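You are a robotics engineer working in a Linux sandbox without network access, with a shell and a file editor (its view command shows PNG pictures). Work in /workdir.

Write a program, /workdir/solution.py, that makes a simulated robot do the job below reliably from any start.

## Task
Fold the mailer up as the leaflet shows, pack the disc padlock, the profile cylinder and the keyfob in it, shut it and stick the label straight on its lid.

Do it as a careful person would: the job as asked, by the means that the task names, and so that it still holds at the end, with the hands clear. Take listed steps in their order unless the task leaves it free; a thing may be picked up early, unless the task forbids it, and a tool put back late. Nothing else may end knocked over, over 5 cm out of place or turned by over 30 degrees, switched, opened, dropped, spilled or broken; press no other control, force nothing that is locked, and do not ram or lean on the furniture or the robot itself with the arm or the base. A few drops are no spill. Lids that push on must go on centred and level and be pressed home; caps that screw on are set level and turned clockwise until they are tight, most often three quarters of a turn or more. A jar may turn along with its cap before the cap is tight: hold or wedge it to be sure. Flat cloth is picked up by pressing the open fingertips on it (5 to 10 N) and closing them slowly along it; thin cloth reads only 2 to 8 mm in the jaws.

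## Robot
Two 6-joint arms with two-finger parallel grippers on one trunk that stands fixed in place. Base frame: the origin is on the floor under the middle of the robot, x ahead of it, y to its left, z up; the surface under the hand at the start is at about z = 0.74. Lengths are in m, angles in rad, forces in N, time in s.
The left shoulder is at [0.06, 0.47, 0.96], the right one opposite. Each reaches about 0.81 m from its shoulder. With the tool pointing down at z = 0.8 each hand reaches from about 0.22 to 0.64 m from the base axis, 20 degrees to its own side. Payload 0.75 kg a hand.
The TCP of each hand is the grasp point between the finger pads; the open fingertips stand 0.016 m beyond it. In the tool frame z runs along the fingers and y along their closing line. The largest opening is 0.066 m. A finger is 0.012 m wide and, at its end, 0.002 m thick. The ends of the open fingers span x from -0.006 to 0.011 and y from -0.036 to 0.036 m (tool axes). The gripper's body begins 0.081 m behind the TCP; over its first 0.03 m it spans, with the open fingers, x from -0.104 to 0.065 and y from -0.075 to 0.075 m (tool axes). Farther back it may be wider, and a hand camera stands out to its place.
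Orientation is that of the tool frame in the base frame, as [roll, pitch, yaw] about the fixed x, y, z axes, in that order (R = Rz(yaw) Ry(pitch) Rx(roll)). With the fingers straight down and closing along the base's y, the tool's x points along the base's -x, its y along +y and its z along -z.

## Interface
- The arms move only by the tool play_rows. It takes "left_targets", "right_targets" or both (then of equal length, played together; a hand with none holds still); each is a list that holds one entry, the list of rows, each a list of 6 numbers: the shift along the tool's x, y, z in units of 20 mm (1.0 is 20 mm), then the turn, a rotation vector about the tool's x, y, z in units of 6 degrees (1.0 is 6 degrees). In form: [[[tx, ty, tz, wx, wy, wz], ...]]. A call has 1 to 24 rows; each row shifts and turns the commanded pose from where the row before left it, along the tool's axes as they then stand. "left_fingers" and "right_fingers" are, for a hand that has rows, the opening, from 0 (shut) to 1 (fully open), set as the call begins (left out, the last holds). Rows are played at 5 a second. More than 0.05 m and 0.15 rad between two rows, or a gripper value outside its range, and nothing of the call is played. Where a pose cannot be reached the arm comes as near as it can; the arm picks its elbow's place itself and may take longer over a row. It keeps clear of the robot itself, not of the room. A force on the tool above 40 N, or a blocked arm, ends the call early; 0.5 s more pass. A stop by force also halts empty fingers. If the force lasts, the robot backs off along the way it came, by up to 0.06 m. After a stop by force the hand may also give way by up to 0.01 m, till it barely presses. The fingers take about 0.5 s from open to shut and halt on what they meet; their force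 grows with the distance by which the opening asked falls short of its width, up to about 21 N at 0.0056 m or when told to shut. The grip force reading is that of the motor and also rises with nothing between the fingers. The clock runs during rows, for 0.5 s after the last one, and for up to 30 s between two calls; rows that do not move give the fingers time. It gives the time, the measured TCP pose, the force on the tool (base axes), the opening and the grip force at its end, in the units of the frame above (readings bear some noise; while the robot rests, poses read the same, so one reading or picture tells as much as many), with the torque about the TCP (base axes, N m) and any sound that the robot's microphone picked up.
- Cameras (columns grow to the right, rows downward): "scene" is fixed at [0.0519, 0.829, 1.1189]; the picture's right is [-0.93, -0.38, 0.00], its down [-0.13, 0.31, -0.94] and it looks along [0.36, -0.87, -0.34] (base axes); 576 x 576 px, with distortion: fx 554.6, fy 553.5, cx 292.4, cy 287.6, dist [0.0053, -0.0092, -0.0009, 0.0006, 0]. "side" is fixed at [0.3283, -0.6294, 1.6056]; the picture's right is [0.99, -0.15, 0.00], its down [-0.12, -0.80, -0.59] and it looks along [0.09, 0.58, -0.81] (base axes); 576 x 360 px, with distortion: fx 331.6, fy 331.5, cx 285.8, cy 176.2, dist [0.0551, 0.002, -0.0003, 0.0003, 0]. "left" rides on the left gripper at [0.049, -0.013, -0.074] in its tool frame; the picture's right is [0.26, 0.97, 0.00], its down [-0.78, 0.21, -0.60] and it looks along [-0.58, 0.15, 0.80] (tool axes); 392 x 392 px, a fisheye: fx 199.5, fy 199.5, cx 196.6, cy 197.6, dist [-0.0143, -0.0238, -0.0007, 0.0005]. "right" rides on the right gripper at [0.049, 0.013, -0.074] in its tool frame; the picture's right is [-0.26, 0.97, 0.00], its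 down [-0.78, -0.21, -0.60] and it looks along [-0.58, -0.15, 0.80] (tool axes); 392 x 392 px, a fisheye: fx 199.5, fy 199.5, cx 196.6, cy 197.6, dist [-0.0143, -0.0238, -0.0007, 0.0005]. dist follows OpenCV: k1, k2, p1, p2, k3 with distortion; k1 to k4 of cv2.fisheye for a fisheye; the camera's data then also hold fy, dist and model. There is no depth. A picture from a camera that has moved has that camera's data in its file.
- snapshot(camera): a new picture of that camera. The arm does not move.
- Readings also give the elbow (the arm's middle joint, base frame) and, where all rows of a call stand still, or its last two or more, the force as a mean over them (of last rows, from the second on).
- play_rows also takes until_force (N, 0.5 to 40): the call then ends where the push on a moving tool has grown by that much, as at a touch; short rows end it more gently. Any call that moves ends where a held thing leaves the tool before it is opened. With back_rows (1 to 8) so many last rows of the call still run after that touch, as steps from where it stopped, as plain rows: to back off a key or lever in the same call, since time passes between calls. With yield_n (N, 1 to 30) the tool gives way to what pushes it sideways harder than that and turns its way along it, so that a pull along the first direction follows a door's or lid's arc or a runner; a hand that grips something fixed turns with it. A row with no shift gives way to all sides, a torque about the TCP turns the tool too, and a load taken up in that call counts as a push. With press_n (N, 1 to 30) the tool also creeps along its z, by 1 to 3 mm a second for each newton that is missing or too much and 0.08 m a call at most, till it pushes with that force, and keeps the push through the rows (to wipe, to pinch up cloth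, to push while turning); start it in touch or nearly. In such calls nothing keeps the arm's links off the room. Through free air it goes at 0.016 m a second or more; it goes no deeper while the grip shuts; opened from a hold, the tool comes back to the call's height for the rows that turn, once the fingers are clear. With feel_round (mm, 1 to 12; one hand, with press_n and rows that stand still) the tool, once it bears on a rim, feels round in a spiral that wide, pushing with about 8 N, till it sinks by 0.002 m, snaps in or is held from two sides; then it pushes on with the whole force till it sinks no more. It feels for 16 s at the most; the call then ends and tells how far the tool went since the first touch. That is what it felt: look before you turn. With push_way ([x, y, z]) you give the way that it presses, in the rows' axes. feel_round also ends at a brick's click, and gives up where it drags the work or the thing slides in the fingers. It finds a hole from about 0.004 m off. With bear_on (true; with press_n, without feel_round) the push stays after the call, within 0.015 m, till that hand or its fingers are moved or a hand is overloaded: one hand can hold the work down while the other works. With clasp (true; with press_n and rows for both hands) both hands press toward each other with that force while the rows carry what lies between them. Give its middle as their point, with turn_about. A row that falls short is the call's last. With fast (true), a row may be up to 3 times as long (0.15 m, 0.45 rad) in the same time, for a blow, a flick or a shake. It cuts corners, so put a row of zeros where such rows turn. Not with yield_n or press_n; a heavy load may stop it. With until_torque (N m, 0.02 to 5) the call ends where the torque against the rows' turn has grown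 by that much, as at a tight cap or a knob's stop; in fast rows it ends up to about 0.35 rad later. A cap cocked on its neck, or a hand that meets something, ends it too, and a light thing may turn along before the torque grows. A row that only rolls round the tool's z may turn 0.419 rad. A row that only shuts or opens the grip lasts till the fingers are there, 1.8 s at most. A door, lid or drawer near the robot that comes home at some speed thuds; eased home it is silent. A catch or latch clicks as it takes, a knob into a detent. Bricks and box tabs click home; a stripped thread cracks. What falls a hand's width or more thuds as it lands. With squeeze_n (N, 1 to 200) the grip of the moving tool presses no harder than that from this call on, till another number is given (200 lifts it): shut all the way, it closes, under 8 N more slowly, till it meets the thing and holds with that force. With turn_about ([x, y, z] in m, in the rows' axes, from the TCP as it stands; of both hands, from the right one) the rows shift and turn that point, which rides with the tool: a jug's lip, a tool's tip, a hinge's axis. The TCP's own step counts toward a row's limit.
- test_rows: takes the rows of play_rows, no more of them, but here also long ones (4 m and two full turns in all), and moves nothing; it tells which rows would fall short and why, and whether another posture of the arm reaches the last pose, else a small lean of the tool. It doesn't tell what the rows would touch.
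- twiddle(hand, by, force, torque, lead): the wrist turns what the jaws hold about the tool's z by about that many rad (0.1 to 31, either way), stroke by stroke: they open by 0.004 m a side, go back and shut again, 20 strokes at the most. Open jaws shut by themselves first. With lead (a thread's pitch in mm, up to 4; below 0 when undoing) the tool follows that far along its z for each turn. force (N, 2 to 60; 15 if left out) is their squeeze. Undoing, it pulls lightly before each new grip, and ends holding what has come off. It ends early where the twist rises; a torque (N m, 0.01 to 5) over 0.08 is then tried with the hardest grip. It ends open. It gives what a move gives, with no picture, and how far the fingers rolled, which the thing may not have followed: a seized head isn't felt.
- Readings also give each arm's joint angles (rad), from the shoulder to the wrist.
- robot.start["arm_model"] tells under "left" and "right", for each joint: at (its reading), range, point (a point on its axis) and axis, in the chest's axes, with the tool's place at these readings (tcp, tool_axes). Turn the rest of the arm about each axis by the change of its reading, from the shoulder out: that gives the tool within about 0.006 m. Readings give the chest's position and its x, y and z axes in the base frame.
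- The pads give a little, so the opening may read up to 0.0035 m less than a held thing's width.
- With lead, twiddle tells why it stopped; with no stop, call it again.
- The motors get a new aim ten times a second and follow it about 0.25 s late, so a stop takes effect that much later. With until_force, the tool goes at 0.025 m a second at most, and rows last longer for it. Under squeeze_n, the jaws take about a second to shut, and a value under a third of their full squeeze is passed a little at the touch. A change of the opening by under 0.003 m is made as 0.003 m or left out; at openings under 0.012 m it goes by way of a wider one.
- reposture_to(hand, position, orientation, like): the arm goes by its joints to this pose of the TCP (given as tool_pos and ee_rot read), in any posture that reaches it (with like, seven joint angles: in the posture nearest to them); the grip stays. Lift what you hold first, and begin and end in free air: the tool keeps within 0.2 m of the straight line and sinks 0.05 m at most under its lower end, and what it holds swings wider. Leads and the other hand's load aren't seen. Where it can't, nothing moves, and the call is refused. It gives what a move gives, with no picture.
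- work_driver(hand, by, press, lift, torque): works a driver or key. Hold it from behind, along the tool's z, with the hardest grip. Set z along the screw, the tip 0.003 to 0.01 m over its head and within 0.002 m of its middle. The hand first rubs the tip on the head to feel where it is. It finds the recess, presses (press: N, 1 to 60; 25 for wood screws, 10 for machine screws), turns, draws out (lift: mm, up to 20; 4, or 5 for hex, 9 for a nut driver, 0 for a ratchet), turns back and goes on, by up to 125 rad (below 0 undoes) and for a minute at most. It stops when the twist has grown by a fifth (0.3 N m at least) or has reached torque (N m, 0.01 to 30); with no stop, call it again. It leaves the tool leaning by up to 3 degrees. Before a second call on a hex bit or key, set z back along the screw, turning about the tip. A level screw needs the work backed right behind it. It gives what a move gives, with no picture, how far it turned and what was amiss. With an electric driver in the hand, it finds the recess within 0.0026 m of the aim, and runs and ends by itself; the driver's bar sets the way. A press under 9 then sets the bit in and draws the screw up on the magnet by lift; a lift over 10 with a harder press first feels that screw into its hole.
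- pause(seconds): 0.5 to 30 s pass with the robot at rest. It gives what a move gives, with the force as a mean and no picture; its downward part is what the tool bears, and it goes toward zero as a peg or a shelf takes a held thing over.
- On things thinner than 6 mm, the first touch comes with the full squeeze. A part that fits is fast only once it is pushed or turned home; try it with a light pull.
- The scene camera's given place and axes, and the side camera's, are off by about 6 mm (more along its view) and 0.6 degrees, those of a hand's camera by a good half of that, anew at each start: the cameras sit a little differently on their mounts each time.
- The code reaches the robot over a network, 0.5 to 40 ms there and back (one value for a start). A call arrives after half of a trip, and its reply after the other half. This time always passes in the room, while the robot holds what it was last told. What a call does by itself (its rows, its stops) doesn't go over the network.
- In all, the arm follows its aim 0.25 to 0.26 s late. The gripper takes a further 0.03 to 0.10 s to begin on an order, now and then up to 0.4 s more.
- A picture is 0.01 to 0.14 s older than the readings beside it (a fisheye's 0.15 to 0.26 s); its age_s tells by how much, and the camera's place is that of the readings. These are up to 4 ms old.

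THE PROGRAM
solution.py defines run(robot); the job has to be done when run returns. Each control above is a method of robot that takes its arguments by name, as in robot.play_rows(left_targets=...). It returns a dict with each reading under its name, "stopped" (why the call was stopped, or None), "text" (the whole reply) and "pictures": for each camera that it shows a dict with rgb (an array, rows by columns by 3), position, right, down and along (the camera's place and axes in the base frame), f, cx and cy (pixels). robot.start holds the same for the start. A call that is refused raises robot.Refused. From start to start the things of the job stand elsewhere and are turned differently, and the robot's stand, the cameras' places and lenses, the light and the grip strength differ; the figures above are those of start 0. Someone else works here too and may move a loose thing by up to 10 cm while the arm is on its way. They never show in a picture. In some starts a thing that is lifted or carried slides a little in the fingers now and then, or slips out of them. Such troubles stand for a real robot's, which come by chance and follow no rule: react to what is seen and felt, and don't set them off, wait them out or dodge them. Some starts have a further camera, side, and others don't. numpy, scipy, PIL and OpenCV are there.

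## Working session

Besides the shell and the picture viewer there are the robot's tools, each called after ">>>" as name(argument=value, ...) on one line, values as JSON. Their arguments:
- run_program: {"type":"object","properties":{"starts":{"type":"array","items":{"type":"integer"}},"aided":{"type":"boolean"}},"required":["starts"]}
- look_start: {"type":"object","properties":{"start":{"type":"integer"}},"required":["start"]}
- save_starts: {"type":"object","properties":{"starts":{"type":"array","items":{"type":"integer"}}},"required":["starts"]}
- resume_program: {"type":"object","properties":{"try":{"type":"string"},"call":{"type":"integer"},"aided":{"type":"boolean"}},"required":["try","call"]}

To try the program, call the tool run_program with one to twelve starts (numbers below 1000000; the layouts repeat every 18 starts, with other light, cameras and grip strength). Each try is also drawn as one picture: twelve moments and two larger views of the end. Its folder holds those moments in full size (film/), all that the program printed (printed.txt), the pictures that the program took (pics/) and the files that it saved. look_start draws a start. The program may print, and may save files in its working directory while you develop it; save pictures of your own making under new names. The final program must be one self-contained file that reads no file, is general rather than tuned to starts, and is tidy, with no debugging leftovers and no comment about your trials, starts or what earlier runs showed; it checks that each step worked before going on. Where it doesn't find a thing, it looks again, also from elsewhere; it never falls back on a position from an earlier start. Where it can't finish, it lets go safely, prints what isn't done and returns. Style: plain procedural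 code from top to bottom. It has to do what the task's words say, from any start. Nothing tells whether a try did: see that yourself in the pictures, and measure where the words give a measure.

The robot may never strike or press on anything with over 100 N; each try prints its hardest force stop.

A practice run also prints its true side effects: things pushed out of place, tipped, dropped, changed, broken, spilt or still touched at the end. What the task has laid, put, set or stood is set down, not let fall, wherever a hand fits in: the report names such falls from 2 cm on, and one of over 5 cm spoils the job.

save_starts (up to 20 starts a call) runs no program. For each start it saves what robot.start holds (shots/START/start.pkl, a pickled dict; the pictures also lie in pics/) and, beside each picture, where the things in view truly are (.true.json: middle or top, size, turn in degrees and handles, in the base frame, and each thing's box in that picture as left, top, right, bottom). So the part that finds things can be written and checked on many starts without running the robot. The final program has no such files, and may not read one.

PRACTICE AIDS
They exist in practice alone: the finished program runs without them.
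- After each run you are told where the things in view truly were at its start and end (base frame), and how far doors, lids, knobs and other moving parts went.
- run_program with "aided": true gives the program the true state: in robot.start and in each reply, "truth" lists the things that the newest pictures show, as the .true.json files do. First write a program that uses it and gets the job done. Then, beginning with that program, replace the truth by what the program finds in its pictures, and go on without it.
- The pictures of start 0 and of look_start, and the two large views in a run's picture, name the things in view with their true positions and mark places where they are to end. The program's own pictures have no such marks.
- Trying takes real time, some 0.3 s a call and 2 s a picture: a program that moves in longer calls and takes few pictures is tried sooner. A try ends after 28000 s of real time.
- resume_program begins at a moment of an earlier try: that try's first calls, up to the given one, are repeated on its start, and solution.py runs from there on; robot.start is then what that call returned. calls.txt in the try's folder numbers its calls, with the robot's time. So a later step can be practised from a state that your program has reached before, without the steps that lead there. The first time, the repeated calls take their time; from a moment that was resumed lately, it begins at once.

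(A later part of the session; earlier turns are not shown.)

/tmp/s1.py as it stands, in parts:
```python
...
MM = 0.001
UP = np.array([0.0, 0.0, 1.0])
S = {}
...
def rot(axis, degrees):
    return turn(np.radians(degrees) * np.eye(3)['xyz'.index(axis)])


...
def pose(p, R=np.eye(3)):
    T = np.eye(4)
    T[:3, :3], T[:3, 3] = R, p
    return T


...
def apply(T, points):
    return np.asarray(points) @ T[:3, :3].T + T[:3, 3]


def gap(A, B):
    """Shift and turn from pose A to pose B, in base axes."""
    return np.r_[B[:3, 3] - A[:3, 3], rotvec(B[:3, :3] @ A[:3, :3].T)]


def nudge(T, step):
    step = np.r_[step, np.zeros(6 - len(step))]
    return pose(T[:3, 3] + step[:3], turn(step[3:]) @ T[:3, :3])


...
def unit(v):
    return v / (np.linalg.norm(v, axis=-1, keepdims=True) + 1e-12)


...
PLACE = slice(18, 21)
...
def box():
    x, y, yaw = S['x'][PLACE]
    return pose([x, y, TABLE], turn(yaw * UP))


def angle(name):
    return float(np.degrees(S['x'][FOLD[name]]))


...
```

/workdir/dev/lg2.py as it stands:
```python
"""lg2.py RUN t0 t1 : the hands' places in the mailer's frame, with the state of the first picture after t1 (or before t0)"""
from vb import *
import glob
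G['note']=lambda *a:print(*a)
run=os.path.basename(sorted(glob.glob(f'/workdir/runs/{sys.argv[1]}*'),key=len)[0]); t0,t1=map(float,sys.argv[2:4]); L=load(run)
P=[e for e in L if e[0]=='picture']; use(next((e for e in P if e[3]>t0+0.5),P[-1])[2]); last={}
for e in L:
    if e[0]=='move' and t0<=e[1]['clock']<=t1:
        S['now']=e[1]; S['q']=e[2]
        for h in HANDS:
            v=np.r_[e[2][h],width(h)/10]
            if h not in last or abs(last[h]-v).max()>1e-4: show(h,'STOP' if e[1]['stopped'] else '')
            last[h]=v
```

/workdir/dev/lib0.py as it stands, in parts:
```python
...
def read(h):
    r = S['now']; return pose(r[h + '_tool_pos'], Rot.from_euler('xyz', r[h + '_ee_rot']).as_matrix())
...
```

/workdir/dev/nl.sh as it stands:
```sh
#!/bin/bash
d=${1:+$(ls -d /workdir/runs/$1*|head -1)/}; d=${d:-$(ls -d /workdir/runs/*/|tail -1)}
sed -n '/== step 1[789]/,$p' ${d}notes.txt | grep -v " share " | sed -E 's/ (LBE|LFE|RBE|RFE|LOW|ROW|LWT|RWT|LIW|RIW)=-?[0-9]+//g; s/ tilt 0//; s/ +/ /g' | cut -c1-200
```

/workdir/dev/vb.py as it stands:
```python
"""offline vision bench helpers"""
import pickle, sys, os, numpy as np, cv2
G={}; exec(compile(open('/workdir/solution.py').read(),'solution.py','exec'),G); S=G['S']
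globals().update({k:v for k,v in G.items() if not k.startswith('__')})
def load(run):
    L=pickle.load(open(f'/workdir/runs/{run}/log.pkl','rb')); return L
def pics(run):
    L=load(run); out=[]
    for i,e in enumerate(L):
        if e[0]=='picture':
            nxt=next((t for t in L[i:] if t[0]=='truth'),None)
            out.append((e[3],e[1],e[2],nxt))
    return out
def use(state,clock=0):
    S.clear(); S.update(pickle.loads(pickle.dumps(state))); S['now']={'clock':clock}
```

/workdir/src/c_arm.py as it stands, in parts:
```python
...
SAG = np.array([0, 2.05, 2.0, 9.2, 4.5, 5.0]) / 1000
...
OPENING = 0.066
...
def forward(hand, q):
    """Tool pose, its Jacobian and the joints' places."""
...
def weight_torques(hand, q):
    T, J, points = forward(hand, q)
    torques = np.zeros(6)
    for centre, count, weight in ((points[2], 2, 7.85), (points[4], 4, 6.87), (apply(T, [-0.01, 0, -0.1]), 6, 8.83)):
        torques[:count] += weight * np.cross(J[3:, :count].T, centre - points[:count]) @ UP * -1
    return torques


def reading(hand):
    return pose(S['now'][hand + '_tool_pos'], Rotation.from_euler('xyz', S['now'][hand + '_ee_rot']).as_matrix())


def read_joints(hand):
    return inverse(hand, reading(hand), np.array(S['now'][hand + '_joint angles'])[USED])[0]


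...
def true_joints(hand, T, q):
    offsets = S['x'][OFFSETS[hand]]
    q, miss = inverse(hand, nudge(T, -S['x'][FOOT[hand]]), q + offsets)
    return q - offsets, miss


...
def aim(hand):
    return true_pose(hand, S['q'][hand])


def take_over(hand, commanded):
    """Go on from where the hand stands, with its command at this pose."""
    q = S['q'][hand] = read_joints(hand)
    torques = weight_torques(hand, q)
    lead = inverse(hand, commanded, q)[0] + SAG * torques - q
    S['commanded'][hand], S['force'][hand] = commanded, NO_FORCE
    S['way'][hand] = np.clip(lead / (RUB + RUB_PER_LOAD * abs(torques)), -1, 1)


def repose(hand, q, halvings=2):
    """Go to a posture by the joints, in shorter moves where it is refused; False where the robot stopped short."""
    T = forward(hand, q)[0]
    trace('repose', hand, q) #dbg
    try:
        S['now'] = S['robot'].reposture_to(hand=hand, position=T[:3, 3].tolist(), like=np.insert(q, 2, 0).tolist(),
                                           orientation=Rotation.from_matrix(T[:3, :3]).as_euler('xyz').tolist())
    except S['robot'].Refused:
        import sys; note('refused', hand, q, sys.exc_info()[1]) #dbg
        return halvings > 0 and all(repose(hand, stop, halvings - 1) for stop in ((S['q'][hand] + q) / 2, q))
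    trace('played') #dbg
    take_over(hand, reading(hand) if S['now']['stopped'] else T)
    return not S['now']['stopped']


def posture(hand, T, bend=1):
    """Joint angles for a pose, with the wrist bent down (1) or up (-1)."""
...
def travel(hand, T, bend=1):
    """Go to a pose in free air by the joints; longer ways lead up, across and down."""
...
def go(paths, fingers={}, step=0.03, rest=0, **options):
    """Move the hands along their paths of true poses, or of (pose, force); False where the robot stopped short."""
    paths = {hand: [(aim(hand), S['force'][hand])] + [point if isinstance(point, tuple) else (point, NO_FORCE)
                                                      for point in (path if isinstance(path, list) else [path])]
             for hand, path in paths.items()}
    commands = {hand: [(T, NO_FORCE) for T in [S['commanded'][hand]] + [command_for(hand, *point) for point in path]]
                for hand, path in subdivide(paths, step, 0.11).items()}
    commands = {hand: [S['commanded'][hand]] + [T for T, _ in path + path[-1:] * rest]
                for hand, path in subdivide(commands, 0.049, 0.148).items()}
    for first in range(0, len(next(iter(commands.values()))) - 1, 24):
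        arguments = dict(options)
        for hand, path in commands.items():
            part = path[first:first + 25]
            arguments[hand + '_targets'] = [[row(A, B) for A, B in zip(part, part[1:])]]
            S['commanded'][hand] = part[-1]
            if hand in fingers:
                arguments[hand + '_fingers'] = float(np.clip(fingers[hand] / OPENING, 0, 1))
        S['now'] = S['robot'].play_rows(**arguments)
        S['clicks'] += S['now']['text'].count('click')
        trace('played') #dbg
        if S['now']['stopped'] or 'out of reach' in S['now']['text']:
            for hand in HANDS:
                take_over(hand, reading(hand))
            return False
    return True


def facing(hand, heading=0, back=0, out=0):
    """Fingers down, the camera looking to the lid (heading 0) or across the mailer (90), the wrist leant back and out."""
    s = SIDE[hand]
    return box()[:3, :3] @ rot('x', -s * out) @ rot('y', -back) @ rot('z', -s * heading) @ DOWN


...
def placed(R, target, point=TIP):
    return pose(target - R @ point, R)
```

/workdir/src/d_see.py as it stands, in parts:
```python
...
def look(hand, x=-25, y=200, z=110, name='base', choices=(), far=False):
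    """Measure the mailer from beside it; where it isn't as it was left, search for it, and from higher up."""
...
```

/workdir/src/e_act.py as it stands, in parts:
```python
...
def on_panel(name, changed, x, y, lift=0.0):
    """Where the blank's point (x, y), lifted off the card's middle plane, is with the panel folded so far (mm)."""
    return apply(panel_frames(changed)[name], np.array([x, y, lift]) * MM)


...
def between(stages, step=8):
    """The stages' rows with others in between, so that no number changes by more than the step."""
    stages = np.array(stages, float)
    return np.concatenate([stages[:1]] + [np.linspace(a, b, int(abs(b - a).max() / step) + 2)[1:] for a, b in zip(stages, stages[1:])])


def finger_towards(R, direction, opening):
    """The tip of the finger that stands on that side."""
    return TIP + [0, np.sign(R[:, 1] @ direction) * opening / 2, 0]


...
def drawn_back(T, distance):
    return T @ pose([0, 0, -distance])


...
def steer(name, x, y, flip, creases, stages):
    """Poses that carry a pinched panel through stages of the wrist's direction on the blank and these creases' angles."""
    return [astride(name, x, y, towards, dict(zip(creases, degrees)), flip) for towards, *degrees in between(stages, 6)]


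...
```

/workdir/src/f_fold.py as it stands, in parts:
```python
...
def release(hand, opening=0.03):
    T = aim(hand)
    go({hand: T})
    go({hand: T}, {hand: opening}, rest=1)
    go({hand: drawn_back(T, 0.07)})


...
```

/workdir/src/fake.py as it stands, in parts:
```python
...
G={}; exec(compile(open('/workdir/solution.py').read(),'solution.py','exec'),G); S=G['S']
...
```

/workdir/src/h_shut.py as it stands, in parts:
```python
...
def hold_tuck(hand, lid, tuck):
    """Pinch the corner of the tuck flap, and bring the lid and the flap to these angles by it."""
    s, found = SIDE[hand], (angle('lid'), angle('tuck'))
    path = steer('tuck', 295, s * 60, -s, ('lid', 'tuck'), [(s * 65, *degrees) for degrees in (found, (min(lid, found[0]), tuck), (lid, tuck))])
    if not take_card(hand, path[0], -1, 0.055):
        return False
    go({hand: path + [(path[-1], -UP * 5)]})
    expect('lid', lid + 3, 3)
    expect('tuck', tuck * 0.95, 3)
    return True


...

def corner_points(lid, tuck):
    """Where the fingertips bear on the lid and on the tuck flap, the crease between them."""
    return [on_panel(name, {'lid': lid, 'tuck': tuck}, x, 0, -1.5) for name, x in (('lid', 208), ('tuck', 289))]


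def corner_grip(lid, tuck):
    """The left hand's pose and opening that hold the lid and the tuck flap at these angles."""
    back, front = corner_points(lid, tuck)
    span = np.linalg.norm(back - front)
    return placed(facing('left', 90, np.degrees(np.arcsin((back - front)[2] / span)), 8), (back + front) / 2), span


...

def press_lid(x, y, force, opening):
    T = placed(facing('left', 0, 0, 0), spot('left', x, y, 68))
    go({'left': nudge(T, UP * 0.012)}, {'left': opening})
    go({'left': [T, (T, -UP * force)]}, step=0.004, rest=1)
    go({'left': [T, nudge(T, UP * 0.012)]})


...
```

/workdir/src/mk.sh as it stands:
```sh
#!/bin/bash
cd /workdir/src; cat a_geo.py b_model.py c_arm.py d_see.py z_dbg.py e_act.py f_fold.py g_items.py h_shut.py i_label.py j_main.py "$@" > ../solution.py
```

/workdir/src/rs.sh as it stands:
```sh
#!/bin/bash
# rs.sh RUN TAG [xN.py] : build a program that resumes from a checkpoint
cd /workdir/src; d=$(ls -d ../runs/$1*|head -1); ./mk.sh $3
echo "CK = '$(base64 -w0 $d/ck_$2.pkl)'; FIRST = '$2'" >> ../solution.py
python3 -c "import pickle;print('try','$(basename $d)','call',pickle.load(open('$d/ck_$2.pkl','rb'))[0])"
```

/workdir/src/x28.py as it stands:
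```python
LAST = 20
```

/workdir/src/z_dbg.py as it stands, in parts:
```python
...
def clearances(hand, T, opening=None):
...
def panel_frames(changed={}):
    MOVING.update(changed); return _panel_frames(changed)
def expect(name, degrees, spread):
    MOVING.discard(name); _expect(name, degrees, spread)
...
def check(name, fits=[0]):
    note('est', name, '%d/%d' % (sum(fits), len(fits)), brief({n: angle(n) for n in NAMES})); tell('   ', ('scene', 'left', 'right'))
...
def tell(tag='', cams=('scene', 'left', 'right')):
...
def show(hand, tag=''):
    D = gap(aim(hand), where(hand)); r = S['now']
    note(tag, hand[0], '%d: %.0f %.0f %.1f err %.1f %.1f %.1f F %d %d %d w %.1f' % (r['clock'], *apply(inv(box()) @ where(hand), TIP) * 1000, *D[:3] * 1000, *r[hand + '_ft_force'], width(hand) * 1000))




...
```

```bash
cd /workdir/dev; python3 lg2.py 078_start6 1295 1319 | cut -c1-90; python3 - <<'E'
from vb import *
L=load('078_start6')
for e in L:
    if e[0]=='move' and 1297<e[1]['clock']<1313: print(e[1]['clock'], round(e[1]['left_finger_force'],1), round(e[1]['left_gripper_width']*1000,1), np.round(e[1]['left_moment'],2))
E
ls ../runs/078_start6/film ../runs/078_start6/pics | tail -50 | tr '\n' ' '
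```

```text
 l 1297: -0 1 145.2 err -0.9 1.1 -4.3 F -4 3 -1 w 65.8
 r 1297: -32 -60 151.4 err 0.9 -0.0 -5.0 F -2 -5 7 w 2.0
 l 1298: -0 1 146.2 err -0.8 1.0 -3.3 F -2 3 1 w 58.2
 r 1300: -33 -60 151.5 err -0.1 0.0 -5.0 F 0 0 0 w 9.8
 r 1301: -59 -124 142.5 err 0.0 -0.6 0.4 F 3 4 -8 w 9.8
 r 1302: -68 -151 215.8 err 1.9 -0.5 0.1 F 2 3 -8 w 9.8
STOP l 1304: 2 1 152.7 err -0.3 0.9 5.3 F -6 6 0 w 52.1
 l 1305: 6 -2 157.7 err 2.5 -1.9 12.4 F 9 -7 3 w 49.3
 r 1305: -68 -152 215.6 err 0.0 0.0 0.0 F -1 -1 1 w 9.8
 l 1306: 7 -3 157.4 err 1.9 -2.3 13.8 F 8 -7 3 w 45.6
 l 1309: -24 -6 118.2 err 1.5 -5.5 13.6 F 1 -4 2 w 45.6
 l 1311: -31 -8 97.6 err 0.0 -7.4 10.1 F -2 0 6 w 45.9
 l 1314: -32 0 128.0 err 7.2 -1.4 9.4 F -7 8 1 w 66.1
 l 1318: -48 -3 80.2 err 3.3 -3.6 7.9 F 6 -7 5 w 65.8
1298.1 5.1 58.2 [-0.16 -0.06  0.04]
1299.2 5.3 58.5 [-0.02 -0.03  0.  ]
1300.3 3.9 58.0 [-0.01  0.16 -0.04]
1301.5 3.5 58.0 [0.02 0.09 0.02]
1302.6 3.0 58.0 [-0.04  0.07 -0.02]
1304.0 0.6 52.1 [-0.06 -0.1   0.07]
1305.2 0.7 49.3 [ 0.17  0.33 -0.13]
1306.5 1.2 45.6 [ 0.14  0.32 -0.12]
1309.2 1.4 45.6 [0.21 0.2  0.16]
1311.6 1.4 45.9 [-0.17  0.12 -0.06]
1035_scene.json 1035_scene.png 1036_left.json 1036_left.png 1037_right.json 1037_right.png 1039_scene.json 1039_scene.png 1040_left.json 1040_left.png 1041_right.json 1041_right.png 1044_scene.json 1044_scene.png 1045_left.json 1045_left.png 1046_right.json 1046_right.png 1054_left.json 1054_left.png 1055_scene.json 1055_scene.png 1056_left.json 1056_left.png 1057_right.json 1057_right.png 1065_right.json 1065_right.png 908_left.json 908_left.png 940_right.json 940_right.png 947_left.json 947_left.png 948_scene.json 948_scene.png 949_left.json 949_left.png 950_right.json 950_right.png 982_left.json 982_left.png 990_right.json 990_right.png 991_scene.json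 991_scene.png 992_left.json 992_left.png 993_right.json 993_right.png 
```

```bash
cd /workdir/dev; python3 lg2.py 077_start0 790 802 | grep " l " | cut -c1-90; python3 - <<'E'
from vb import *
import glob
for d in sorted(glob.glob('/workdir/runs/0[3-7]*')):
    r=os.path.basename(d)
    try: L=load(r)
    except Exception as e: continue
    M=[e for e in L if e[0]=='move']
    for i,e in enumerate(M):
        if e[1]['stopped'] and i+3<len(M) and len(e)>2:
            h='left' if 'left' in e[1]['stopped'] else 'right'
            P=[p for p in L if p[0]=='picture']
            if not P: continue
            use(P[0][2])
            errs=[]
            for m in M[i-1:i+4]:
                S['now']=m[1]
                try: errs.append(np.round(gap(forward(h,m[2][h])[0],reading(h))[2]*1000,1))
                except Exception: pass
            print(r,e[1]['clock'],e[1]['stopped'][:70],errs)
E
```

```text
 l 791: -31 101 11.3 err -1.4 -0.1 -2.9 F 3 -1 9 w 8.9
 l 793: -31 101 8.9 err -1.4 -0.2 -0.3 F 0 0 27 w 8.4
STOP l 793: -35 105 2.7 err -3.4 3.7 -6.1 F -1 0 3 w 18.2
 l 794: -35 104 2.7 err -0.1 -0.6 -0.0 F 0 0 0 w 15.2
 l 796: -34 105 2.5 err 0.5 -0.1 -0.2 F 0 0 0 w 30.2
 l 798: -30 100 78.6 err 3.3 -3.0 5.8 F 0 0 -4 w 30.2
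033_start12 185.1 stopped in row 4 (left hand): the force on the tool passed its limit a [np.float64(0.5), np.float64(0.5), np.float64(5.1), np.float64(0.4), np.float64(1.0)]
038_start12 535.1 stopped in row 3 (left hand): the held thing left the tool; the comman [np.float64(7.9), np.float64(-0.4), np.float64(-0.0), np.float64(-0.0), np.float64(-0.0)]
042_start12 555.4 stopped in row 5 (left hand): the force on the tool passed its limit a [np.float64(-5.1), np.float64(26.7), np.float64(6.3), np.float64(9.6), np.float64(7.5)]
043_start12 539.8 stopped (left hand): the held thing left the tool; the commanded pose  [np.float64(2.9), np.float64(2.0), np.float64(2.1), np.float64(2.1), np.float64(2.2)]
049_start12 669.6 stopped in row 1 (right hand): the held thing left the tool; the comma [np.float64(-0.4), np.float64(-0.5), np.float64(0.2), np.float64(0.3), np.float64(0.4)]
050_start1 145.3 stopped (left hand): the force on the tool passed its limit at 40 N (t [np.float64(-54.6), np.float64(-36.4), np.float64(-199.8), np.float64(1.6), np.float64(-0.8)]
058_start1 92.9 stopped in row 4 (left hand): the force on the tool passed its limit a [np.float64(0.6), np.float64(20.7), np.float64(7.0), np.float64(15.8), np.float64(103.8)]
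058_start1 156.1 stopped in row 4 (left hand): the force on the tool passed its limit a [np.float64(-0.4), np.float64(28.2), np.float64(3.4), np.float64(17.1), np.float64(100.1)]
058_start1 185.2 stopped in row 4 (left hand): the force on the tool passed its limit a [np.float64(-0.2), np.float64(19.6), np.float64(6.8), np.float64(16.8), np.float64(100.1)]
058_start1 215.5 stopped in row 4 (left hand): the force on the tool passed its limit a [np.float64(0.2), np.float64(21.8), np.float64(7.4), np.float64(17.3), np.float64(101.1)]
058_start3 95.9 stopped in row 10 (left hand): the held thing left the tool; the comma [np.float64(-2.2), np.float64(0.1), np.float64(7.4), np.float64(104.0), np.float64(118.2)]
058_start3 783.9 stopped in row 5 (left hand): the force on the tool passed its limit a [np.float64(-3.8), np.float64(28.3), np.float64(9.4), np.float64(9.0), np.float64(8.2)]
058_start3 869.9 stopped in row 5 (left hand): the force on the tool passed its limit a [np.float64(-0.2), np.float64(40.2), np.float64(12.6), np.float64(26.2), np.float64(40.0)]
058_start3 873.4 stopped in row 1 (left hand): the force on the tool passed its limit a [np.float64(26.2), np.float64(40.0), np.float64(53.1), np.float64(40.5), np.float64(0.0)]
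058_start3 874.5 stopped in row 2 (left hand): the force on the tool passed its limit a [np.float64(40.0), np.float64(53.1), np.float64(40.5), np.float64(0.0), np.float64(0.4)]
058_start3 875.6 stopped in row 4 (left hand): the force on the tool passed its limit a [np.float64(53.1), np.float64(40.5), np.float64(0.0), np.float64(0.4), np.float64(3.0)]
058_start3 954.2 stopped in row 5 (left hand): the force on the tool passed its limit a [np.float64(-0.0), np.float64(40.7), np.float64(18.2), np.float64(36.3), np.float64(54.5)]
058_start3 956.5 stopped in row 1 (left hand): the force on the tool passed its limit a [np.float64(18.2), np.float64(36.3), np.float64(54.5), np.float64(46.8), np.float64(0.3)]
058_start3 957.6 stopped in row 2 (left hand): the force on the tool passed its limit a [np.float64(36.3), np.float64(54.5), np.float64(46.8), np.float64(0.3), np.float64(4.1)]
058_start3 958.8 stopped in row 4 (left hand): the force on the tool passed its limit a [np.float64(54.5), np.float64(46.8), np.float64(0.3), np.float64(4.1), np.float64(7.5)]
058_start3 1035.4 stopped in row 1 (left hand): the force on the tool passed its limit a [np.float64(44.7), np.float64(51.0), np.float64(52.3), np.float64(55.3), np.float64(11.0)]
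058_start3 1037.4 stopped in row 1 (left hand): the force on the tool passed its limit a [np.float64(52.3), np.float64(55.3), np.float64(11.0), np.float64(9.8), np.float64(0.5)]
060_start3 798.7 stopped in row 1 (left hand): the held thing left the tool; the comman [np.float64(3.1), np.float64(12.2), np.float64(21.9), np.float64(13.6), np.float64(4.4)]
060_start3 803.9 stopped in row 1 (left hand): the held thing left the tool; the comman [np.float64(4.4), np.float64(14.7), np.float64(8.4), np.float64(6.2), np.float64(6.5)]
060_start3 993.5 stopped in row 2 (right hand): the force on the tool passed its limit  [np.float64(8.6), np.float64(12.7), np.float64(16.5), np.float64(10.6), np.float64(-5.2)]
060_start3 1253.4 stopped in row 1 (right hand): the force on the tool passed its limit  [np.float64(40.8), np.float64(47.6), np.float64(49.6), np.float64(53.9), np.float64(42.7)]
061_start3 845.3 stopped in row 2 (left hand): the force on the tool passed its limit a [np.float64(6.3), np.float64(10.4), np.float64(0.1), np.float64(-4.0), np.float64(-0.7)]
061_start3 908.4 stopped in row 4 (left hand): the force on the tool passed its limit a [np.float64(2.2), np.float64(36.0), np.float64(-0.0), np.float64(-0.0), np.float64(5.3)]
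061_start3 952.5 stopped in row 2 (left hand): the force on the tool passed its limit a [np.float64(4.1), np.float64(5.5), np.float64(-0.0), np.float64(0.1), np.float64(4.7)]
061_start3 998.4 stopped in row 2 (left hand): the force on the tool passed its limit a [np.float64(5.0), np.float64(6.4), np.float64(-0.0), np.float64(0.2), np.float64(6.4)]
062_start3 912.1 stopped in row 3 (left hand): the force on the tool passed its limit a [np.float64(12.9), np.float64(41.5), np.float64(0.4), np.float64(0.5), np.float64(4.8)]
062_start3 980.0 stopped in row 3 (left hand): the force on the tool passed its limit a [np.float64(11.7), np.float64(39.8), np.float64(0.1), np.float64(0.2), np.float64(9.4)]
062_start3 1048.8 stopped in row 3 (left hand): the force on the tool passed its limit a [np.float64(11.5), np.float64(39.5), np.float64(0.2), np.float64(0.4), np.float64(7.3)]
071_start0 991.6 stopped in row 11 (left hand): the force on the tool passed its limit  [np.float64(3.5), np.float64(39.9), np.float64(0.1), np.float64(0.3), np.float64(6.0)]
071_start0 1077.7 stopped in row 10 (left hand): the force on the tool passed its limit  [np.float64(3.8), np.float64(39.8), np.float64(-0.1), np.float64(0.1), np.float64(6.3)]
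071_start2 444.2 stopped in row 5 (left hand): the force on the tool passed its limit a [np.float64(0.7), np.float64(-0.1), np.float64(-20.1), np.float64(3.9), np.float64(107.3)]
071_start4 77.5 stopped in row 9 (left hand): the held thing left the tool; the comman [np.float64(-1.6), np.float64(-0.3), np.float64(2.8), np.float64(109.7), np.float64(118.6)]
077_start0 793.9 stopped in row 2 (left hand): the force on the tool passed its limit a [np.float64(-0.3), np.float64(-6.2), np.float64(-0.0), np.float64(-0.0), np.float64(-0.2)]
077_start0 1349.9 stopped (right hand): the force on the tool passed its limit at 40 N ( [np.float64(-115.0), np.float64(-123.2), np.float64(99.1), np.float64(122.3), np.float64(137.7)]
077_start5 965.8 stopped in row 6 (left hand): the held thing left the tool; the comman [np.float64(-2.1), np.float64(-56.5), np.float64(82.3), np.float64(98.7), np.float64(101.8)]
077_start7 77.8 stopped in row 6 (left hand): the held thing left the tool; the comman [np.float64(-2.0), np.float64(0.4), np.float64(4.1), np.float64(110.8), np.float64(120.6)]
078_start6 1304.0 stopped in row 1 (left hand): the held thing left the tool; the comman [np.float64(-2.8), np.float64(5.3), np.float64(12.5), np.float64(14.0), np.float64(13.8)]
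```

```bash
cd /workdir/dev; python3 - <<'E'
from vb import *
for r,t0,t1 in (('077_start0',790,797),('071_start2',441,447),('071_start0',988,995)):
    L=load(r)
    for e in L:
        if e[0]=='move' and t0<e[1]['clock']<t1: print(r,e[1]['clock'], np.round(e[1]['right_ft_force']), np.round(e[1]['right_tool_pos'],4), bool(e[1]['stopped']))
E
```

```text
077_start0 791.0 [-0.  0.  4.] [ 0.4094 -0.0091  0.7984] False
077_start0 793.0 [-0.  1.  4.] [ 0.4094 -0.0091  0.7983] False
077_start0 793.9 [0. 1. 1.] [ 0.4093 -0.009   0.7984] True
077_start0 794.8 [-0.  2. -0.] [ 0.4086 -0.0088  0.7982] False
077_start0 795.6 [ 1.  2. -0.] [ 0.4086 -0.0088  0.7982] False
077_start0 796.7 [1. 1. 1.] [ 0.4091 -0.0092  0.7982] False
071_start2 442.7 [ 1.  0. 18.] [0.3669 0.0546 0.7577] False
071_start2 444.2 [ 6. 10.  1.] [0.3664 0.057  0.7577] True
071_start0 989.0 [-5. -7. 13.] [ 0.4221 -0.0078  0.7952] False
071_start0 991.6 [-1.  1.  1.] [ 0.4225 -0.0082  0.7953] True
071_start0 992.3 [-4. -6.  1.] [ 0.4225 -0.0082  0.7954] False
071_start0 993.3 [-4. -7.  0.] [ 0.4227 -0.0082  0.7955] False
071_start0 994.5 [-3. -5.  0.] [ 0.4232 -0.0084  0.7956] False
```

```bash
cd /workdir/src; python3 - <<'E'
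s=open('c_arm.py').read()
s=s.replace('''def take_over(hand, commanded):
    """Go on from where the hand stands, with its command at this pose."""
    q = S['q'][hand] = read_joints(hand)
    torques = weight_torques(hand, q)
''','''def take_over(hand, commanded=None):
    """Go on from where the hand stands, with its command at this pose; after a stop, at one that just holds it there."""
    q = S['q'][hand] = read_joints(hand)
    torques = weight_torques(hand, q)
    commanded = forward(hand, q - SAG * torques)[0] if commanded is None else commanded
''')
s=s.replace("take_over(hand, reading(hand) if S['now']['stopped'] else T)","take_over(hand, None if S['now']['stopped'] else T)")
s=s.replace("                take_over(hand, reading(hand))","                take_over(hand)")
open('c_arm.py','w').write(s)
s=open('d_see.py').read()
s=s.replace("take_over(hand, reading(hand))","take_over(hand)")
open('d_see.py','w').write(s)

s=open('h_shut.py').read()
a=s.index('def corner_points'); b=s.index('def press_lid')
s=s[:a]+'''def corner_grip(lid, tuck, opening, tilt):
    """The left hand's pose with one fingertip on the lid and one on the tuck flap, their crease between them (mm, degrees)."""
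    frames, lean = panel_frames({'lid': lid, 'tuck': tuck}), lid + angle('back') - 90 - tilt
    back, front = np.tan(np.radians([lean, 180 - lean - tuck]))
    corner = apply(frames['tuck'], np.array([248.3, 0, 0]) * MM) + unit(-frames['lid'][:3, 2] - frames['tuck'][:3, 2]) * 0.0026
    depth = opening / (back + front)
    return placed(facing('left', 90, -tilt, 8), corner + box()[:3, :3] @ rot('y', tilt) @ [depth * back - opening / 2, 0, -depth] * MM)


def tuck_in():
    """The right hand bends the tuck flap over; the left takes it over by the corner, steers it in behind the front wall
    and pushes the lid home with the finger that lies on it."""
    if not hold_tuck('right', 22, 98):
        return
    look('left', 0, 190, 215)
    check('tuck') #dbg
    lid = angle('lid')
    T = corner_grip(lid, 95, 58, lid - 42)
    travel('left', drawn_back(T, 0.06))
    go({'left': [drawn_back(T, 0.02), T]}, {'left': OPENING}, step=0.01)
    go({'left': T}, {'left': 0.061}, rest=1)
    tell('taken') #dbg
    release('right', 0.009)
    go({'right': nudge(drawn_back(aim('right'), 0.03), UP * 0.08)})
    tell('alone') #dbg
    for stage in between([(lid, 99, 56, lid - 40), (lid, 116, 45, lid - 32), (60, 116, 45, 28), (78, 113, 45, 10)], 6):
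        go({'left': corner_grip(*stage)}, {'left': stage[2] * MM}, step=0.006)
        tell('%d %d' % tuple(stage[:2]), ('scene',)); show('left') #dbg
    path = []
    for degrees, back in between([(78, -12), (92, -10)], 4):
        R = facing('left', 90, back, 8)
        path.append(placed(R, on_panel('lid', {'lid': degrees}, 200, 0, -1.5), finger_towards(R, box()[:3, 0], OPENING)))
    go({'left': path[0]}, {'left': OPENING}, step=0.004)
    go({'left': path + [(path[-1], -UP * 12)]}, step=0.008, rest=1)
    tell('home') #dbg
    go({'left': [path[-1], nudge(path[-1], UP * 0.08)]})
    expect('lid', 91, 2)
    expect('tuck', 89, 0)


'''+s[b:]
open('h_shut.py','w').write(s)
E
./mk.sh; python3 fake.py 6 2>&1 | sed -n '/step 17/,$p'
cat > /tmp/rp.py <<'E'
import sys
sys.argv=['fake.py','6','19']
src=open('/workdir/src/fake.py').read()
import io,contextlib
with contextlib.redirect_stdout(io.StringIO()): exec(src)
globals().update({k:v for k,v in G.items() if not k.startswith('__')})
hand='right'; s=-1
for X in (0.38,0.42):
 S['x'][PLACE]=X,0.09,0.05
 for found in ((38,60),(50,56)):
  for flip in (1,-1):
   for tw in (65,80):
    expect('lid',found[0],1); expect('tuck',found[1],1)
    path = steer('tuck', 295, s * 60, flip, ('lid', 'tuck'), [(s * tw, *found),(s*65,22,found[1]),(s*65,22,98)])
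    path=[drawn_back(path[0],0.07)]+path
    q=posture(hand,path[0],-1); out=[]; worst={}
    for T in path:
        q,m=true_joints(hand,T,q); out.append(np.r_[q,m])
        S['q'][hand]=q
        for k,v in clearances(hand,T,0.03).items():
            if v<0.05 and k in('slab','table','feeder') or v<0.012: worst[k]=min(worst.get(k,99),round(v*1000))
    out=np.array(out)
    print(X,found,flip,tw,'q',out[0].round(2),out[-1].round(2),worst)
E
python3 /tmp/rp.py
```

```text
== step 17
== step 18
== step 19
== step 20
   697.7 CLOSE feeder right 9 [  87. -412.   79.]
   702.1 CLOSE feeder right 2 [  91. -411.   80.]
time 765.0 retries []
calls 895 time 765.0
0.38 (38, 60) 1 65 q [ 0.98  0.59  2.33 -0.21 -1.41 -1.64  0.  ] [ 0.92  0.8   1.92 -0.31 -1.38 -1.91  0.  ] {'slab': 20}
0.38 (38, 60) 1 80 q [ 0.75  0.59  2.22 -0.72 -1.34 -1.48  0.  ] [ 0.92  0.8   1.92 -0.31 -1.38 -1.91  0.  ] {'slab': 26}
0.38 (38, 60) -1 65 q [ 0.95  0.59  2.33 -0.24 -1.4   1.51  0.  ] [ 0.9   0.79  1.92 -0.33 -1.37  1.24  0.  ] {'slab': 23}
0.38 (38, 60) -1 80 q [ 0.73  0.59  2.2  -0.74 -1.33  1.68  0.  ] [ 0.9   0.79  1.92 -0.33 -1.37  1.24  0.  ] {}
0.38 (50, 56) 1 65 q [ 1.02  0.74  2.31 -0.17 -1.59 -1.79  0.  ] [ 0.92  0.8   1.92 -0.31 -1.38 -1.91  0.  ] {'table': 37, 'slab': -29}
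0.38 (50, 56) 1 80 q [ 0.79  0.69  2.24 -0.67 -1.44 -1.69  0.  ] [ 0.92  0.8   1.92 -0.31 -1.38 -1.91  0.  ] {'table': 47, 'slab': 2}
0.38 (50, 56) -1 65 q [ 0.99  0.73  2.31 -0.2  -1.58  1.35  0.  ] [ 0.9   0.79  1.92 -0.33 -1.37  1.24  0.  ] {'table': 38, 'slab': 1}
0.38 (50, 56) -1 80 q [ 0.77  0.68  2.22 -0.69 -1.43  1.46  0.  ] [ 0.9   0.79  1.92 -0.33 -1.37  1.24  0.  ] {'table': 49, 'slab': 45}
0.42 (38, 60) 1 65 q [ 0.87  0.61  2.24 -0.32 -1.35 -1.59  0.  ] [ 0.84  0.84  1.82 -0.39 -1.32 -1.85  0.  ] {'slab': 20}
0.42 (38, 60) 1 80 q [ 0.67  0.63  2.11 -0.81 -1.3  -1.4   0.  ] [ 0.84  0.84  1.82 -0.39 -1.32 -1.85  0.  ] {}
0.42 (38, 60) -1 65 q [ 0.85  0.61  2.23 -0.35 -1.34  1.56  0.  ] [ 0.82  0.83  1.81 -0.41 -1.32  1.3   0.  ] {}
0.42 (38, 60) -1 80 q [ 0.66  0.63  2.08 -0.83 -1.3   1.76  0.  ] [ 0.82  0.83  1.81 -0.41 -1.32  1.3   0.  ] {}
0.42 (50, 56) 1 65 q [ 0.91  0.75  2.23 -0.29 -1.52 -1.76  0.  ] [ 0.84  0.84  1.82 -0.39 -1.32 -1.85  0.  ] {'table': 37, 'slab': -6}
0.42 (50, 56) 1 80 q [ 0.7   0.71  2.13 -0.76 -1.4  -1.62  0.  ] [ 0.84  0.84  1.82 -0.39 -1.32 -1.85  0.  ] {'table': 47, 'slab': 34}
0.42 (50, 56) -1 65 q [ 0.88  0.74  2.22 -0.32 -1.52  1.39  0.  ] [ 0.82  0.83  1.81 -0.41 -1.32  1.3   0.  ] {'table': 38, 'slab': 32}
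0.42 (50, 56) -1 80 q [ 0.68  0.71  2.11 -0.78 -1.39  1.54  0.  ] [ 0.82  0.83  1.81 -0.41 -1.32  1.3   0.  ] {'table': 49}
```

```bash
cd /workdir/src; python3 - <<'E'
s=open('h_shut.py').read()
s=s.replace('''    path = steer('tuck', 295, s * 60, -s, ('lid', 'tuck'), [(s * 65, *degrees) for degrees in (found, (min(lid, found[0]), tuck), (lid, tuck))])
''','''    flip, towards = (s, 78) if sum(found) > 70 else (-s, 65)
    path = steer('tuck', 295, s * 60, flip, ('lid', 'tuck'), [(s * towards, *found), (s * 65, min(lid, found[0]), tuck), (s * 65, lid, tuck)])
''')
open('h_shut.py','w').write(s)
E
./rs.sh 078_start6 19 x28.py
```

```text
try 078_start6 call 932
```

>>> resume_program(try="078_start6", call=932, aided=true)

```text
start 6: the program ran to its end; ended at 1518 s after 251 calls; force stops 0; side effects: none; picture: runs/079_start6/film.png
truly, at the start (base frame, m): mailer middle [0.272, -0.008, 0.741], turned -106.0 degrees; disc padlock middle [0.369, 0.318, 0.749], turned -1.0 degrees; mailer inside top [0.276, -0.009, 0.743], turned -106.0 degrees; profile cylinder middle [0.604, 0.251, 0.748], turned -83.0 degrees; keyfob middle [0.487, 0.142, 0.748], turned -140.0 degrees; label middle [0.529, -0.336, 0.815], turned -102.0 degrees; mailer back wall middle [0.363, -0.035, 0.741], turned to -0.0 degrees (shut 90.0, open 0.0); mailer right back ear middle [0.326, -0.157, 0.741], turned to 0.0 degrees (shut 90.0, open 0.0); mailer lid middle [0.453, -0.061, 0.741], turned to -0.0 degrees (shut 90.0, open 0.0); mailer right outer wall middle [0.233, -0.14, 0.741], turned to 0.0 degrees (shut 90.0, open 0.0); mailer right lid wing middle [0.42, -0.174, 0.741], turned to 0.0 degrees (shut 90.0, open 0.0); mailer right wall top middle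 [0.223, -0.175, 0.741], turned to 0.0 degrees (shut 90.0, open 0.0); mailer left back ear middle [0.398, 0.088, 0.741], turned to 0.0 degrees (shut 90.0, open 0.0); mailer front wall middle [0.181, 0.018, 0.741], turned to 0.0 degrees (shut 90.0, open 0.0); mailer right inner wall middle [0.213, -0.21, 0.741], turned to 0.0 degrees (shut 90.0, open 0.0); mailer left lid wing middle [0.486, 0.051, 0.741], turned to 0.0 degrees (shut 90.0, open 0.0)
truly, at the end (base frame, m): mailer middle [0.55, -0.017, 0.741], turned -124.0 degrees; disc padlock middle [0.544, -0.011, 0.752], turned -124.0 degrees; mailer inside top [0.553, -0.019, 0.743], turned -124.0 degrees; profile cylinder middle [0.51, -0.062, 0.751], turned 146.0 degrees; keyfob middle [0.579, 0.04, 0.751], turned -34.0 degrees; label middle [0.529, -0.336, 0.815], turned -102.0 degrees; mailer tuck flap middle [0.496, 0.019, 0.868], turned to 55.4 degrees (shut 90.0, open 0.0); mailer left lid wing middle [0.597, 0.059, 0.824], turned to 94.9 degrees (shut 90.0, open 0.0); mailer left wall top middle [0.605, 0.067, 0.809], turned to 90.4 degrees (shut 90.0, open 0.0); mailer lid middle [0.56, -0.024, 0.844], turned to 53.9 degrees (shut 90.0, open 0.0); mailer left outer wall middle [0.607, 0.069, 0.775], turned to 89.6 degrees (shut 90.0, open 0.0); mailer front wall middle [0.499, 0.017, 0.775], turned to 90.5 degrees (shut 90.0, open 0.0); mailer right lid wing middle [0.498, -0.089, 0.824], turned to 97.9 degrees (shut 90.0, open 0.0); mailer right wall top middle [0.494, -0.1, 0.808], turned to 92.6 degrees (shut 90.0, open 0.0); mailer back wall middle [0.601, -0.051, 0.775], turned to 90.3 degrees (shut 90.0, open 0.0); leaflet middle [0.757, -0.013, 0.873], turned -93.0 degrees
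truly, parts that move: mailer back wall turns from 90 (shut) to 0 (open) degrees: -0 at the start, -0 to 91.2 on the way, 90.3 at the end; mailer right back ear turns from 90 (shut) to 0 (open) degrees: 0 at the start, 0 to 89.6 on the way, 89.6 at the end; mailer lid turns from 90 (shut) to 0 (open) degrees: -0 at the start, -0.8 to 87.3 on the way, 53.9 at the end; mailer right outer wall turns from 90 (shut) to 0 (open) degrees: 0 at the start, 0 to 89.6 on the way, 89.6 at the end; mailer right lid wing turns from 90 (shut) to 0 (open) degrees: 0 at the start, -0.2 to 164.8 on the way, 97.9 at the end; mailer right wall top turns from 90 (shut) to 0 (open) degrees: 0 at the start, 0 to 92.8 on the way, 92.6 at the end; mailer left back ear turns from 90 (shut) to 0 (open) degrees: 0 at the start, 0 to 89.6 on the way, 89.5 at the end; mailer front wall turns from 90 (shut) to 0 (open) degrees: 0 at the start, 0 to 91.2 on the way, 90.5 at the end
  poor 1333.1 left 0.24 fit039
  poor 1335.8 left 0.6 fit045
  poor 1369.3 left 0.32 fit052
   1392.2 NEAR LIMIT/JUMP left [-54.  -0. 105.] [ 0.71  1.21  0.27  0.36  1.97 -1.02] [-0.    0.06 -0.11  0.02  0.07  0.02]
   1392.2 UNREACHABLE left [-58.  -0. 102.] 0.0147 [ 0.7   1.22  0.03  0.4   2.1  -0.96]
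   1400.4 UNREACHABLE left [-67.   5. 160.] 0.007 [ 0.72  1.22  0.03  0.38  2.19 -0.84]
  poor 1424.4 left 0.4 fit054
   1459.7 UNREACHABLE left [-28.   7. 165.] 0.0397 [ 0.76  1.1   0.21  0.11  1.72 -1.23]
   1461.6 UNREACHABLE left [-11.   0. 133.] 0.0125 [ 0.76  1.03  0.46  0.11  1.52 -1.24]
   1482.3 STRETCHED left [-108.   23.  141.] [ 0.73  1.12  0.29  0.25  2.02 -1.27]
   1482.3 UNREACHABLE left [-104.   21.  137.] 0.0276 [ 0.73  1.17  0.21  0.25  2.05 -1.26]
   1492.3 NEAR LIMIT/JUMP left [-62.   9. 112.] [ 0.74  1.18  0.25  0.2   1.81 -1.25] [ 0.    0.06 -0.1   0.    0.04  0.01]
   1500.9 UNREACHABLE left [-55.   6.  94.] 0.0137 [ 0.75  1.22  0.21  0.18  1.77 -1.24]
  poor 1505.7 left 0.11 fit062
time 1518.3 retries []
```

```bash
cd /workdir; dev/nl.sh | sed -E 's/ (LW|RW|front)=[0-9]+//g'
```

```text
 1267 == step 19 shutting the lid
 1291 est tuck 0/1 back=91 lid=24 tuck=93
 1291 TRUE (0 0 0) back=91 lid=25 tuck=94
 1299 TRUE taken (29 -4 0) back=90 lid=39 tuck=79
 1303 TRUE alone (37 -17 -5) back=91 lid=42 tuck=74
 1304 TRUE 24 99 (38 -17 -5) back=91 lid=41 tuck=76
 1304 l 1304: 15 -6 150.9 err -3.9 -5.5 3.2 F -6 7 1 w 56.0
 1306 TRUE 24 104 (38 -17 -5) back=91 lid=41 tuck=77
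 1306 l 1306: 14 -5 149.2 err -3.0 -5.3 2.9 F -4 3 2 w 52.1
 1307 TRUE 24 110 (38 -17 -5) back=91 lid=40 tuck=78
 1307 l 1307: 13 -5 147.6 err -2.7 -4.9 2.7 F -6 6 1 w 49.3
 1308 TRUE 24 116 (39 -17 -5) back=91 lid=40 tuck=76
 1308 l 1308: 12 -4 147.1 err -2.5 -4.3 3.4 F -7 6 1 w 45.1
 1309 TRUE 30 116 (39 -17 -5) back=91 lid=46 tuck=64
 1309 l 1309: 2 -2 140.6 err 2.1 -1.7 3.2 F -5 5 1 w 45.4
 1311 TRUE 36 116 (37 -15 -5) back=91 lid=53 tuck=55
 1311 l 1311: -9 0 133.1 err 5.0 0.6 2.9 F -3 2 1 w 45.4
 1312 TRUE 42 116 (31 -13 -2) back=91 lid=60 tuck=55
 1312 l 1312: -23 1 125.5 err 4.8 1.7 3.0 F -3 5 1 w 45.4
 1313 TRUE 48 116 (27 -12 -1) back=91 lid=67 tuck=55
 1313 l 1313: -34 2 116.8 err 5.8 2.5 2.6 F -5 5 1 w 45.4
 1314 TRUE 54 116 (27 -12 -1) lid=75 tuck=55
 1314 l 1314: -47 2 107.5 err 4.8 2.1 2.1 F -6 7 1 w 45.4
 1315 TRUE 60 116 (25 -11 0) lid=81 tuck=55
 1315 l 1315: -57 1 97.7 err 4.9 1.4 1.5 F -5 6 2 w 45.4
 1316 TRUE 64 115 (25 -12 0) lid=85 tuck=54
 1316 l 1316: -58 0 86.1 err -1.1 -0.0 0.6 F 8 -8 -1 w 44.8
 1317 TRUE 69 114 (30 -14 0) lid=86 tuck=50
 1317 l 1317: -53 -3 82.3 err -3.4 -3.0 4.3 F 6 -7 1 w 44.5
 1318 TRUE 73 113 (36 -16 0) lid=87 tuck=49
 1318 l 1318: -48 -5 79.6 err -4.1 -5.3 6.1 F 4 -5 3 w 44.5
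 1319 TRUE 78 113 (39 -16 0) lid=87 tuck=49
 1319 l 1319: -46 -6 77.9 err -5.9 -5.9 6.2 F 5 -7 4 w 44.5
 1323 TRUE home (49 -16 -1) lid=87 tuck=39
 1335 est lid 0/1 back=91 lid=54 tuck=43
 1335 TRUE (-1 -2 -1) lid=54 tuck=44
 1371 est tuck 0/1 back=88 lid=37 tuck=82
 1371 TRUE (0 -2 0) back=88 lid=37 tuck=84
 1378 TRUE taken (18 -9 0) back=89 lid=45 tuck=74
 1383 TRUE alone (15 -37 -3) back=90 lid=52 tuck=56
 1384 TRUE 36 99 (16 -37 -3) back=90 lid=53 tuck=56
 1384 l 1384: -5 1 136.5 err 0.4 1.4 0.2 F -10 10 -1 w 56.0
 1386 TRUE 36 104 (16 -37 -3) back=90 lid=53 tuck=55
 1386 l 1386: -7 1 135.8 err 0.4 1.3 0.6 F -11 10 -1 w 52.1
 1387 TRUE 36 110 (16 -37 -3) back=90 lid=53 tuck=55
 1387 l 1387: -8 1 134.7 err 0.1 0.9 0.4 F -12 11 -1 w 49.0
 1388 TRUE 36 116 (16 -37 -3) back=90 lid=53 tuck=55
 1388 l 1388: -10 1 133.8 err 0.6 1.3 0.4 F -12 11 -2 w 45.1
 1389 TRUE 42 116 (16 -37 -3) back=90 lid=58 tuck=55
 1389 l 1389: -22 1 126.6 err 1.3 0.6 0.1 F -12 10 -1 w 45.1
 1391 TRUE 48 116 (16 -37 -3) back=91 lid=65 tuck=55
 1391 l 1391: -34 1 120.2 err 2.4 1.0 1.3 F -13 11 -1 w 45.1
 1392 TRUE 54 116 (16 -37 -3) back=91 lid=72 tuck=55
 1392 l 1392: -45 2 111.1 err 2.6 1.0 0.3 F 2 -2 3 w 45.1
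 1393 TRUE 60 116 (16 -37 -3) back=91 lid=54 tuck=55
 1393 l 1393: -54 -1 146.8 err -1.6 1.6 -15.6 F 15 -11 -1 w 45.1
 1396 TRUE 64 115 (16 -37 -3) lid=54 tuck=55
 1396 l 1396: -70 7 154.1 err -1.6 0.9 -12.8 F 14 -11 0 w 45.1
 1400 TRUE 69 114 (16 -37 -3) lid=54 tuck=55
 1400 l 1400: -70 6 152.8 err -1.3 0.9 -13.1 F 0 1 -3 w 45.1
 1404 TRUE 73 113 (16 -37 -3) lid=54 tuck=55
 1404 l 1404: -71 7 149.7 err -1.6 1.8 -14.7 F 14 -12 0 w 45.1
 1408 TRUE 78 113 (16 -37 -3) lid=54 tuck=55
 1408 l 1408: -71 6 150.7 err -1.2 2.1 -12.2 F -2 1 -3 w 45.1
 1417 TRUE home (16 -37 -3) back=91 lid=54 tuck=55
 1424 est lid 0/1 back=91 lid=55 tuck=54
 1424 TRUE (0 -3 -1) lid=54 tuck=55
 1458 est tuck 0/1 back=91 lid=38 tuck=76
 1458 TRUE (-1 -5 -2 tilt 1) back=88 lid=38 tuck=83
 1462 TRUE taken (5 -8 0) back=90 lid=43 tuck=77
 1467 TRUE alone (2 -18 -2) back=90 lid=47 tuck=64
 1468 TRUE 38 99 (2 -18 -2) back=90 lid=54 tuck=57
 1468 l 1468: -27 3 128.6 err -1.4 -1.7 -0.2 F -5 4 1 w 56.0
 1469 TRUE 38 104 (2 -18 -2) back=90 lid=60 tuck=55
 1469 l 1469: -37 8 119.0 err -2.1 0.3 -15.5 F 12 -12 0 w 52.1
 1470 TRUE 38 110 (2 -18 -2) back=91 lid=54 tuck=55
 1470 l 1470: -44 12 135.4 err -1.0 1.3 -10.2 F 0 0 -1 w 48.2
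 1472 TRUE 38 116 (2 -18 -2) back=91 lid=54 tuck=55
 1472 l 1472: -51 14 143.0 err -0.5 0.6 -2.9 F -9 7 -1 w 45.1
 1474 TRUE 43 116 (3 -18 -2) back=90 lid=57 tuck=55
 1474 l 1474: -69 16 132.4 err -2.1 1.5 -15.1 F 0 0 -3 w 45.1
 1476 TRUE 49 116 (3 -18 -2) lid=54 tuck=55
 1476 l 1476: -84 20 134.5 err -1.6 2.7 -15.7 F 16 -14 -1 w 45.1
 1479 TRUE 54 116 (3 -18 -2) lid=56 tuck=55
 1479 l 1479: -107 24 121.7 err -1.4 1.1 -3.2 F -3 2 2 w 45.1
 1482 TRUE 60 116 (3 -18 -2) lid=54 tuck=55
 1482 l 1482: -113 25 145.0 err -1.2 1.0 0.1 F 16 -14 0 w 45.1
 1486 TRUE 64 115 (3 -18 -2) lid=54 tuck=55
 1486 l 1486: -95 20 144.7 err 1.4 0.1 7.6 F -6 5 -2 w 45.1
 1489 TRUE 69 114 (3 -18 -2) lid=55 tuck=61
 1489 l 1489: -84 15 128.1 err -1.2 -0.0 -0.3 F 13 -12 0 w 45.1
 1492 TRUE 73 113 (6 -20 -3) lid=54 tuck=56
 1492 l 1492: -65 10 136.1 err 1.4 -1.7 14.3 F -11 9 -1 w 45.1
 1495 TRUE 78 113 (18 -28 -6) lid=64 tuck=59
 1495 l 1495: -54 7 116.6 err 1.3 -1.3 8.5 F 6 -6 1 w 45.1
 1500 TRUE home (31 -36 -10) lid=78 tuck=64
 1510 est lid 0/1 back=91 lid=91 tuck=89
 1510 TRUE (-2 -3 0) lid=54 tuck=55
 1518 end
```

```bash
cd /workdir/dev; python3 lg2.py 079_start6 1280 1304 | cut -c1-90; echo; python3 lg2.py 078_start6 1280 1299 | cut -c1-90; ls ../runs/079_start6/pics | head -30 | tr '\n' ' '
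```

```text
 l 1280: -26 201 111.5 err 2.0 -0.2 1.4 F 0 -1 -1 w 65.8
 r 1280: 59 -59 234.8 err 0.5 0.8 -0.2 F -6 -5 0 w 1.7
 r 1286: -22 -61 152.1 err 0.9 -0.8 -4.3 F -4 -7 8 w 2.0
 l 1288: -26 201 320.6 err 4.6 -2.3 111.8 F 2 0 -4 w 65.8
 l 1289: -2 190 328.1 err 24.6 -10.2 7.6 F -7 4 -6 w 65.8
 l 1290: -2 190 213.6 err 0.2 -0.5 -114.5 F 0 0 3 w 65.8
 l 1291: -0 190 213.9 err -0.4 -0.3 -1.1 F 8 -5 0 w 65.8
 l 1294: 8 9 335.9 err 4.9 -178.6 16.0 F -7 8 -3 w 65.8
 l 1295: 11 8 257.4 err 2.7 -1.4 -78.5 F 8 -11 2 w 65.8
 l 1296: 9 9 202.7 err -1.6 1.8 -54.7 F 0 0 3 w 65.8
 l 1298: 26 -1 157.5 err -3.7 -2.4 8.4 F -7 7 13 w 65.8
 l 1299: 25 -2 156.1 err -4.7 -3.6 7.0 F -9 7 13 w 61.0
 r 1301: -17 -67 141.0 err 5.6 -6.3 -15.2 F 0 0 -5 w 11.2
 r 1302: -48 -124 142.3 err 0.5 -0.6 0.2 F 2 3 -7 w 10.1
 r 1303: -58 -151 215.5 err 1.5 -0.6 -0.2 F 3 2 -8 w 10.1

 l 1284: -26 201 112.2 err 2.3 -0.0 2.1 F 0 0 -1 w 65.8
 r 1284: -22 -61 151.8 err 0.7 -0.7 -4.6 F -4 -7 8 w 2.0
 l 1286: -27 201 321.4 err 3.7 -2.4 112.5 F 0 0 -2 w 65.8
 l 1287: -2 191 328.3 err 25.2 -9.4 7.0 F -7 3 -5 w 65.8
 l 1289: -1 190 213.9 err 0.7 -0.9 -114.4 F 0 0 4 w 65.8
 l 1290: -1 189 214.2 err -0.7 -0.5 -0.7 F 9 -5 0 w 65.8
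 l 1293: -16 49 337.5 err -10.9 -139.3 16.7 F -10 9 -7 w 65.8
 l 1293: 12 23 271.8 err 28.5 -25.2 -65.7 F 0 1 2 w 65.8
 l 1294: 27 10 203.1 err 15.0 -12.9 -68.7 F 1 0 3 w 65.8
 l 1297: 9 2 145.2 err -0.9 1.1 -4.3 F -4 3 -1 w 65.8
 l 1298: 9 1 146.2 err -0.8 1.0 -3.3 F -2 3 1 w 58.2
1010_left.json 1010_left.png 1011_scene.json 1011_scene.png 1012_left.json 1012_left.png 1013_right.json 1013_right.png 1020_scene.json 1020_scene.png 1021_left.json 1021_left.png 1022_right.json 1022_right.png 1027_scene.json 1027_scene.png 1028_left.json 1028_left.png 1029_right.json 1029_right.png 1031_scene.json 1031_scene.png 1033_scene.json 1033_scene.png 1035_scene.json 1035_scene.png 1037_scene.json 1037_scene.png 1039_scene.json 1039_scene.png 
```

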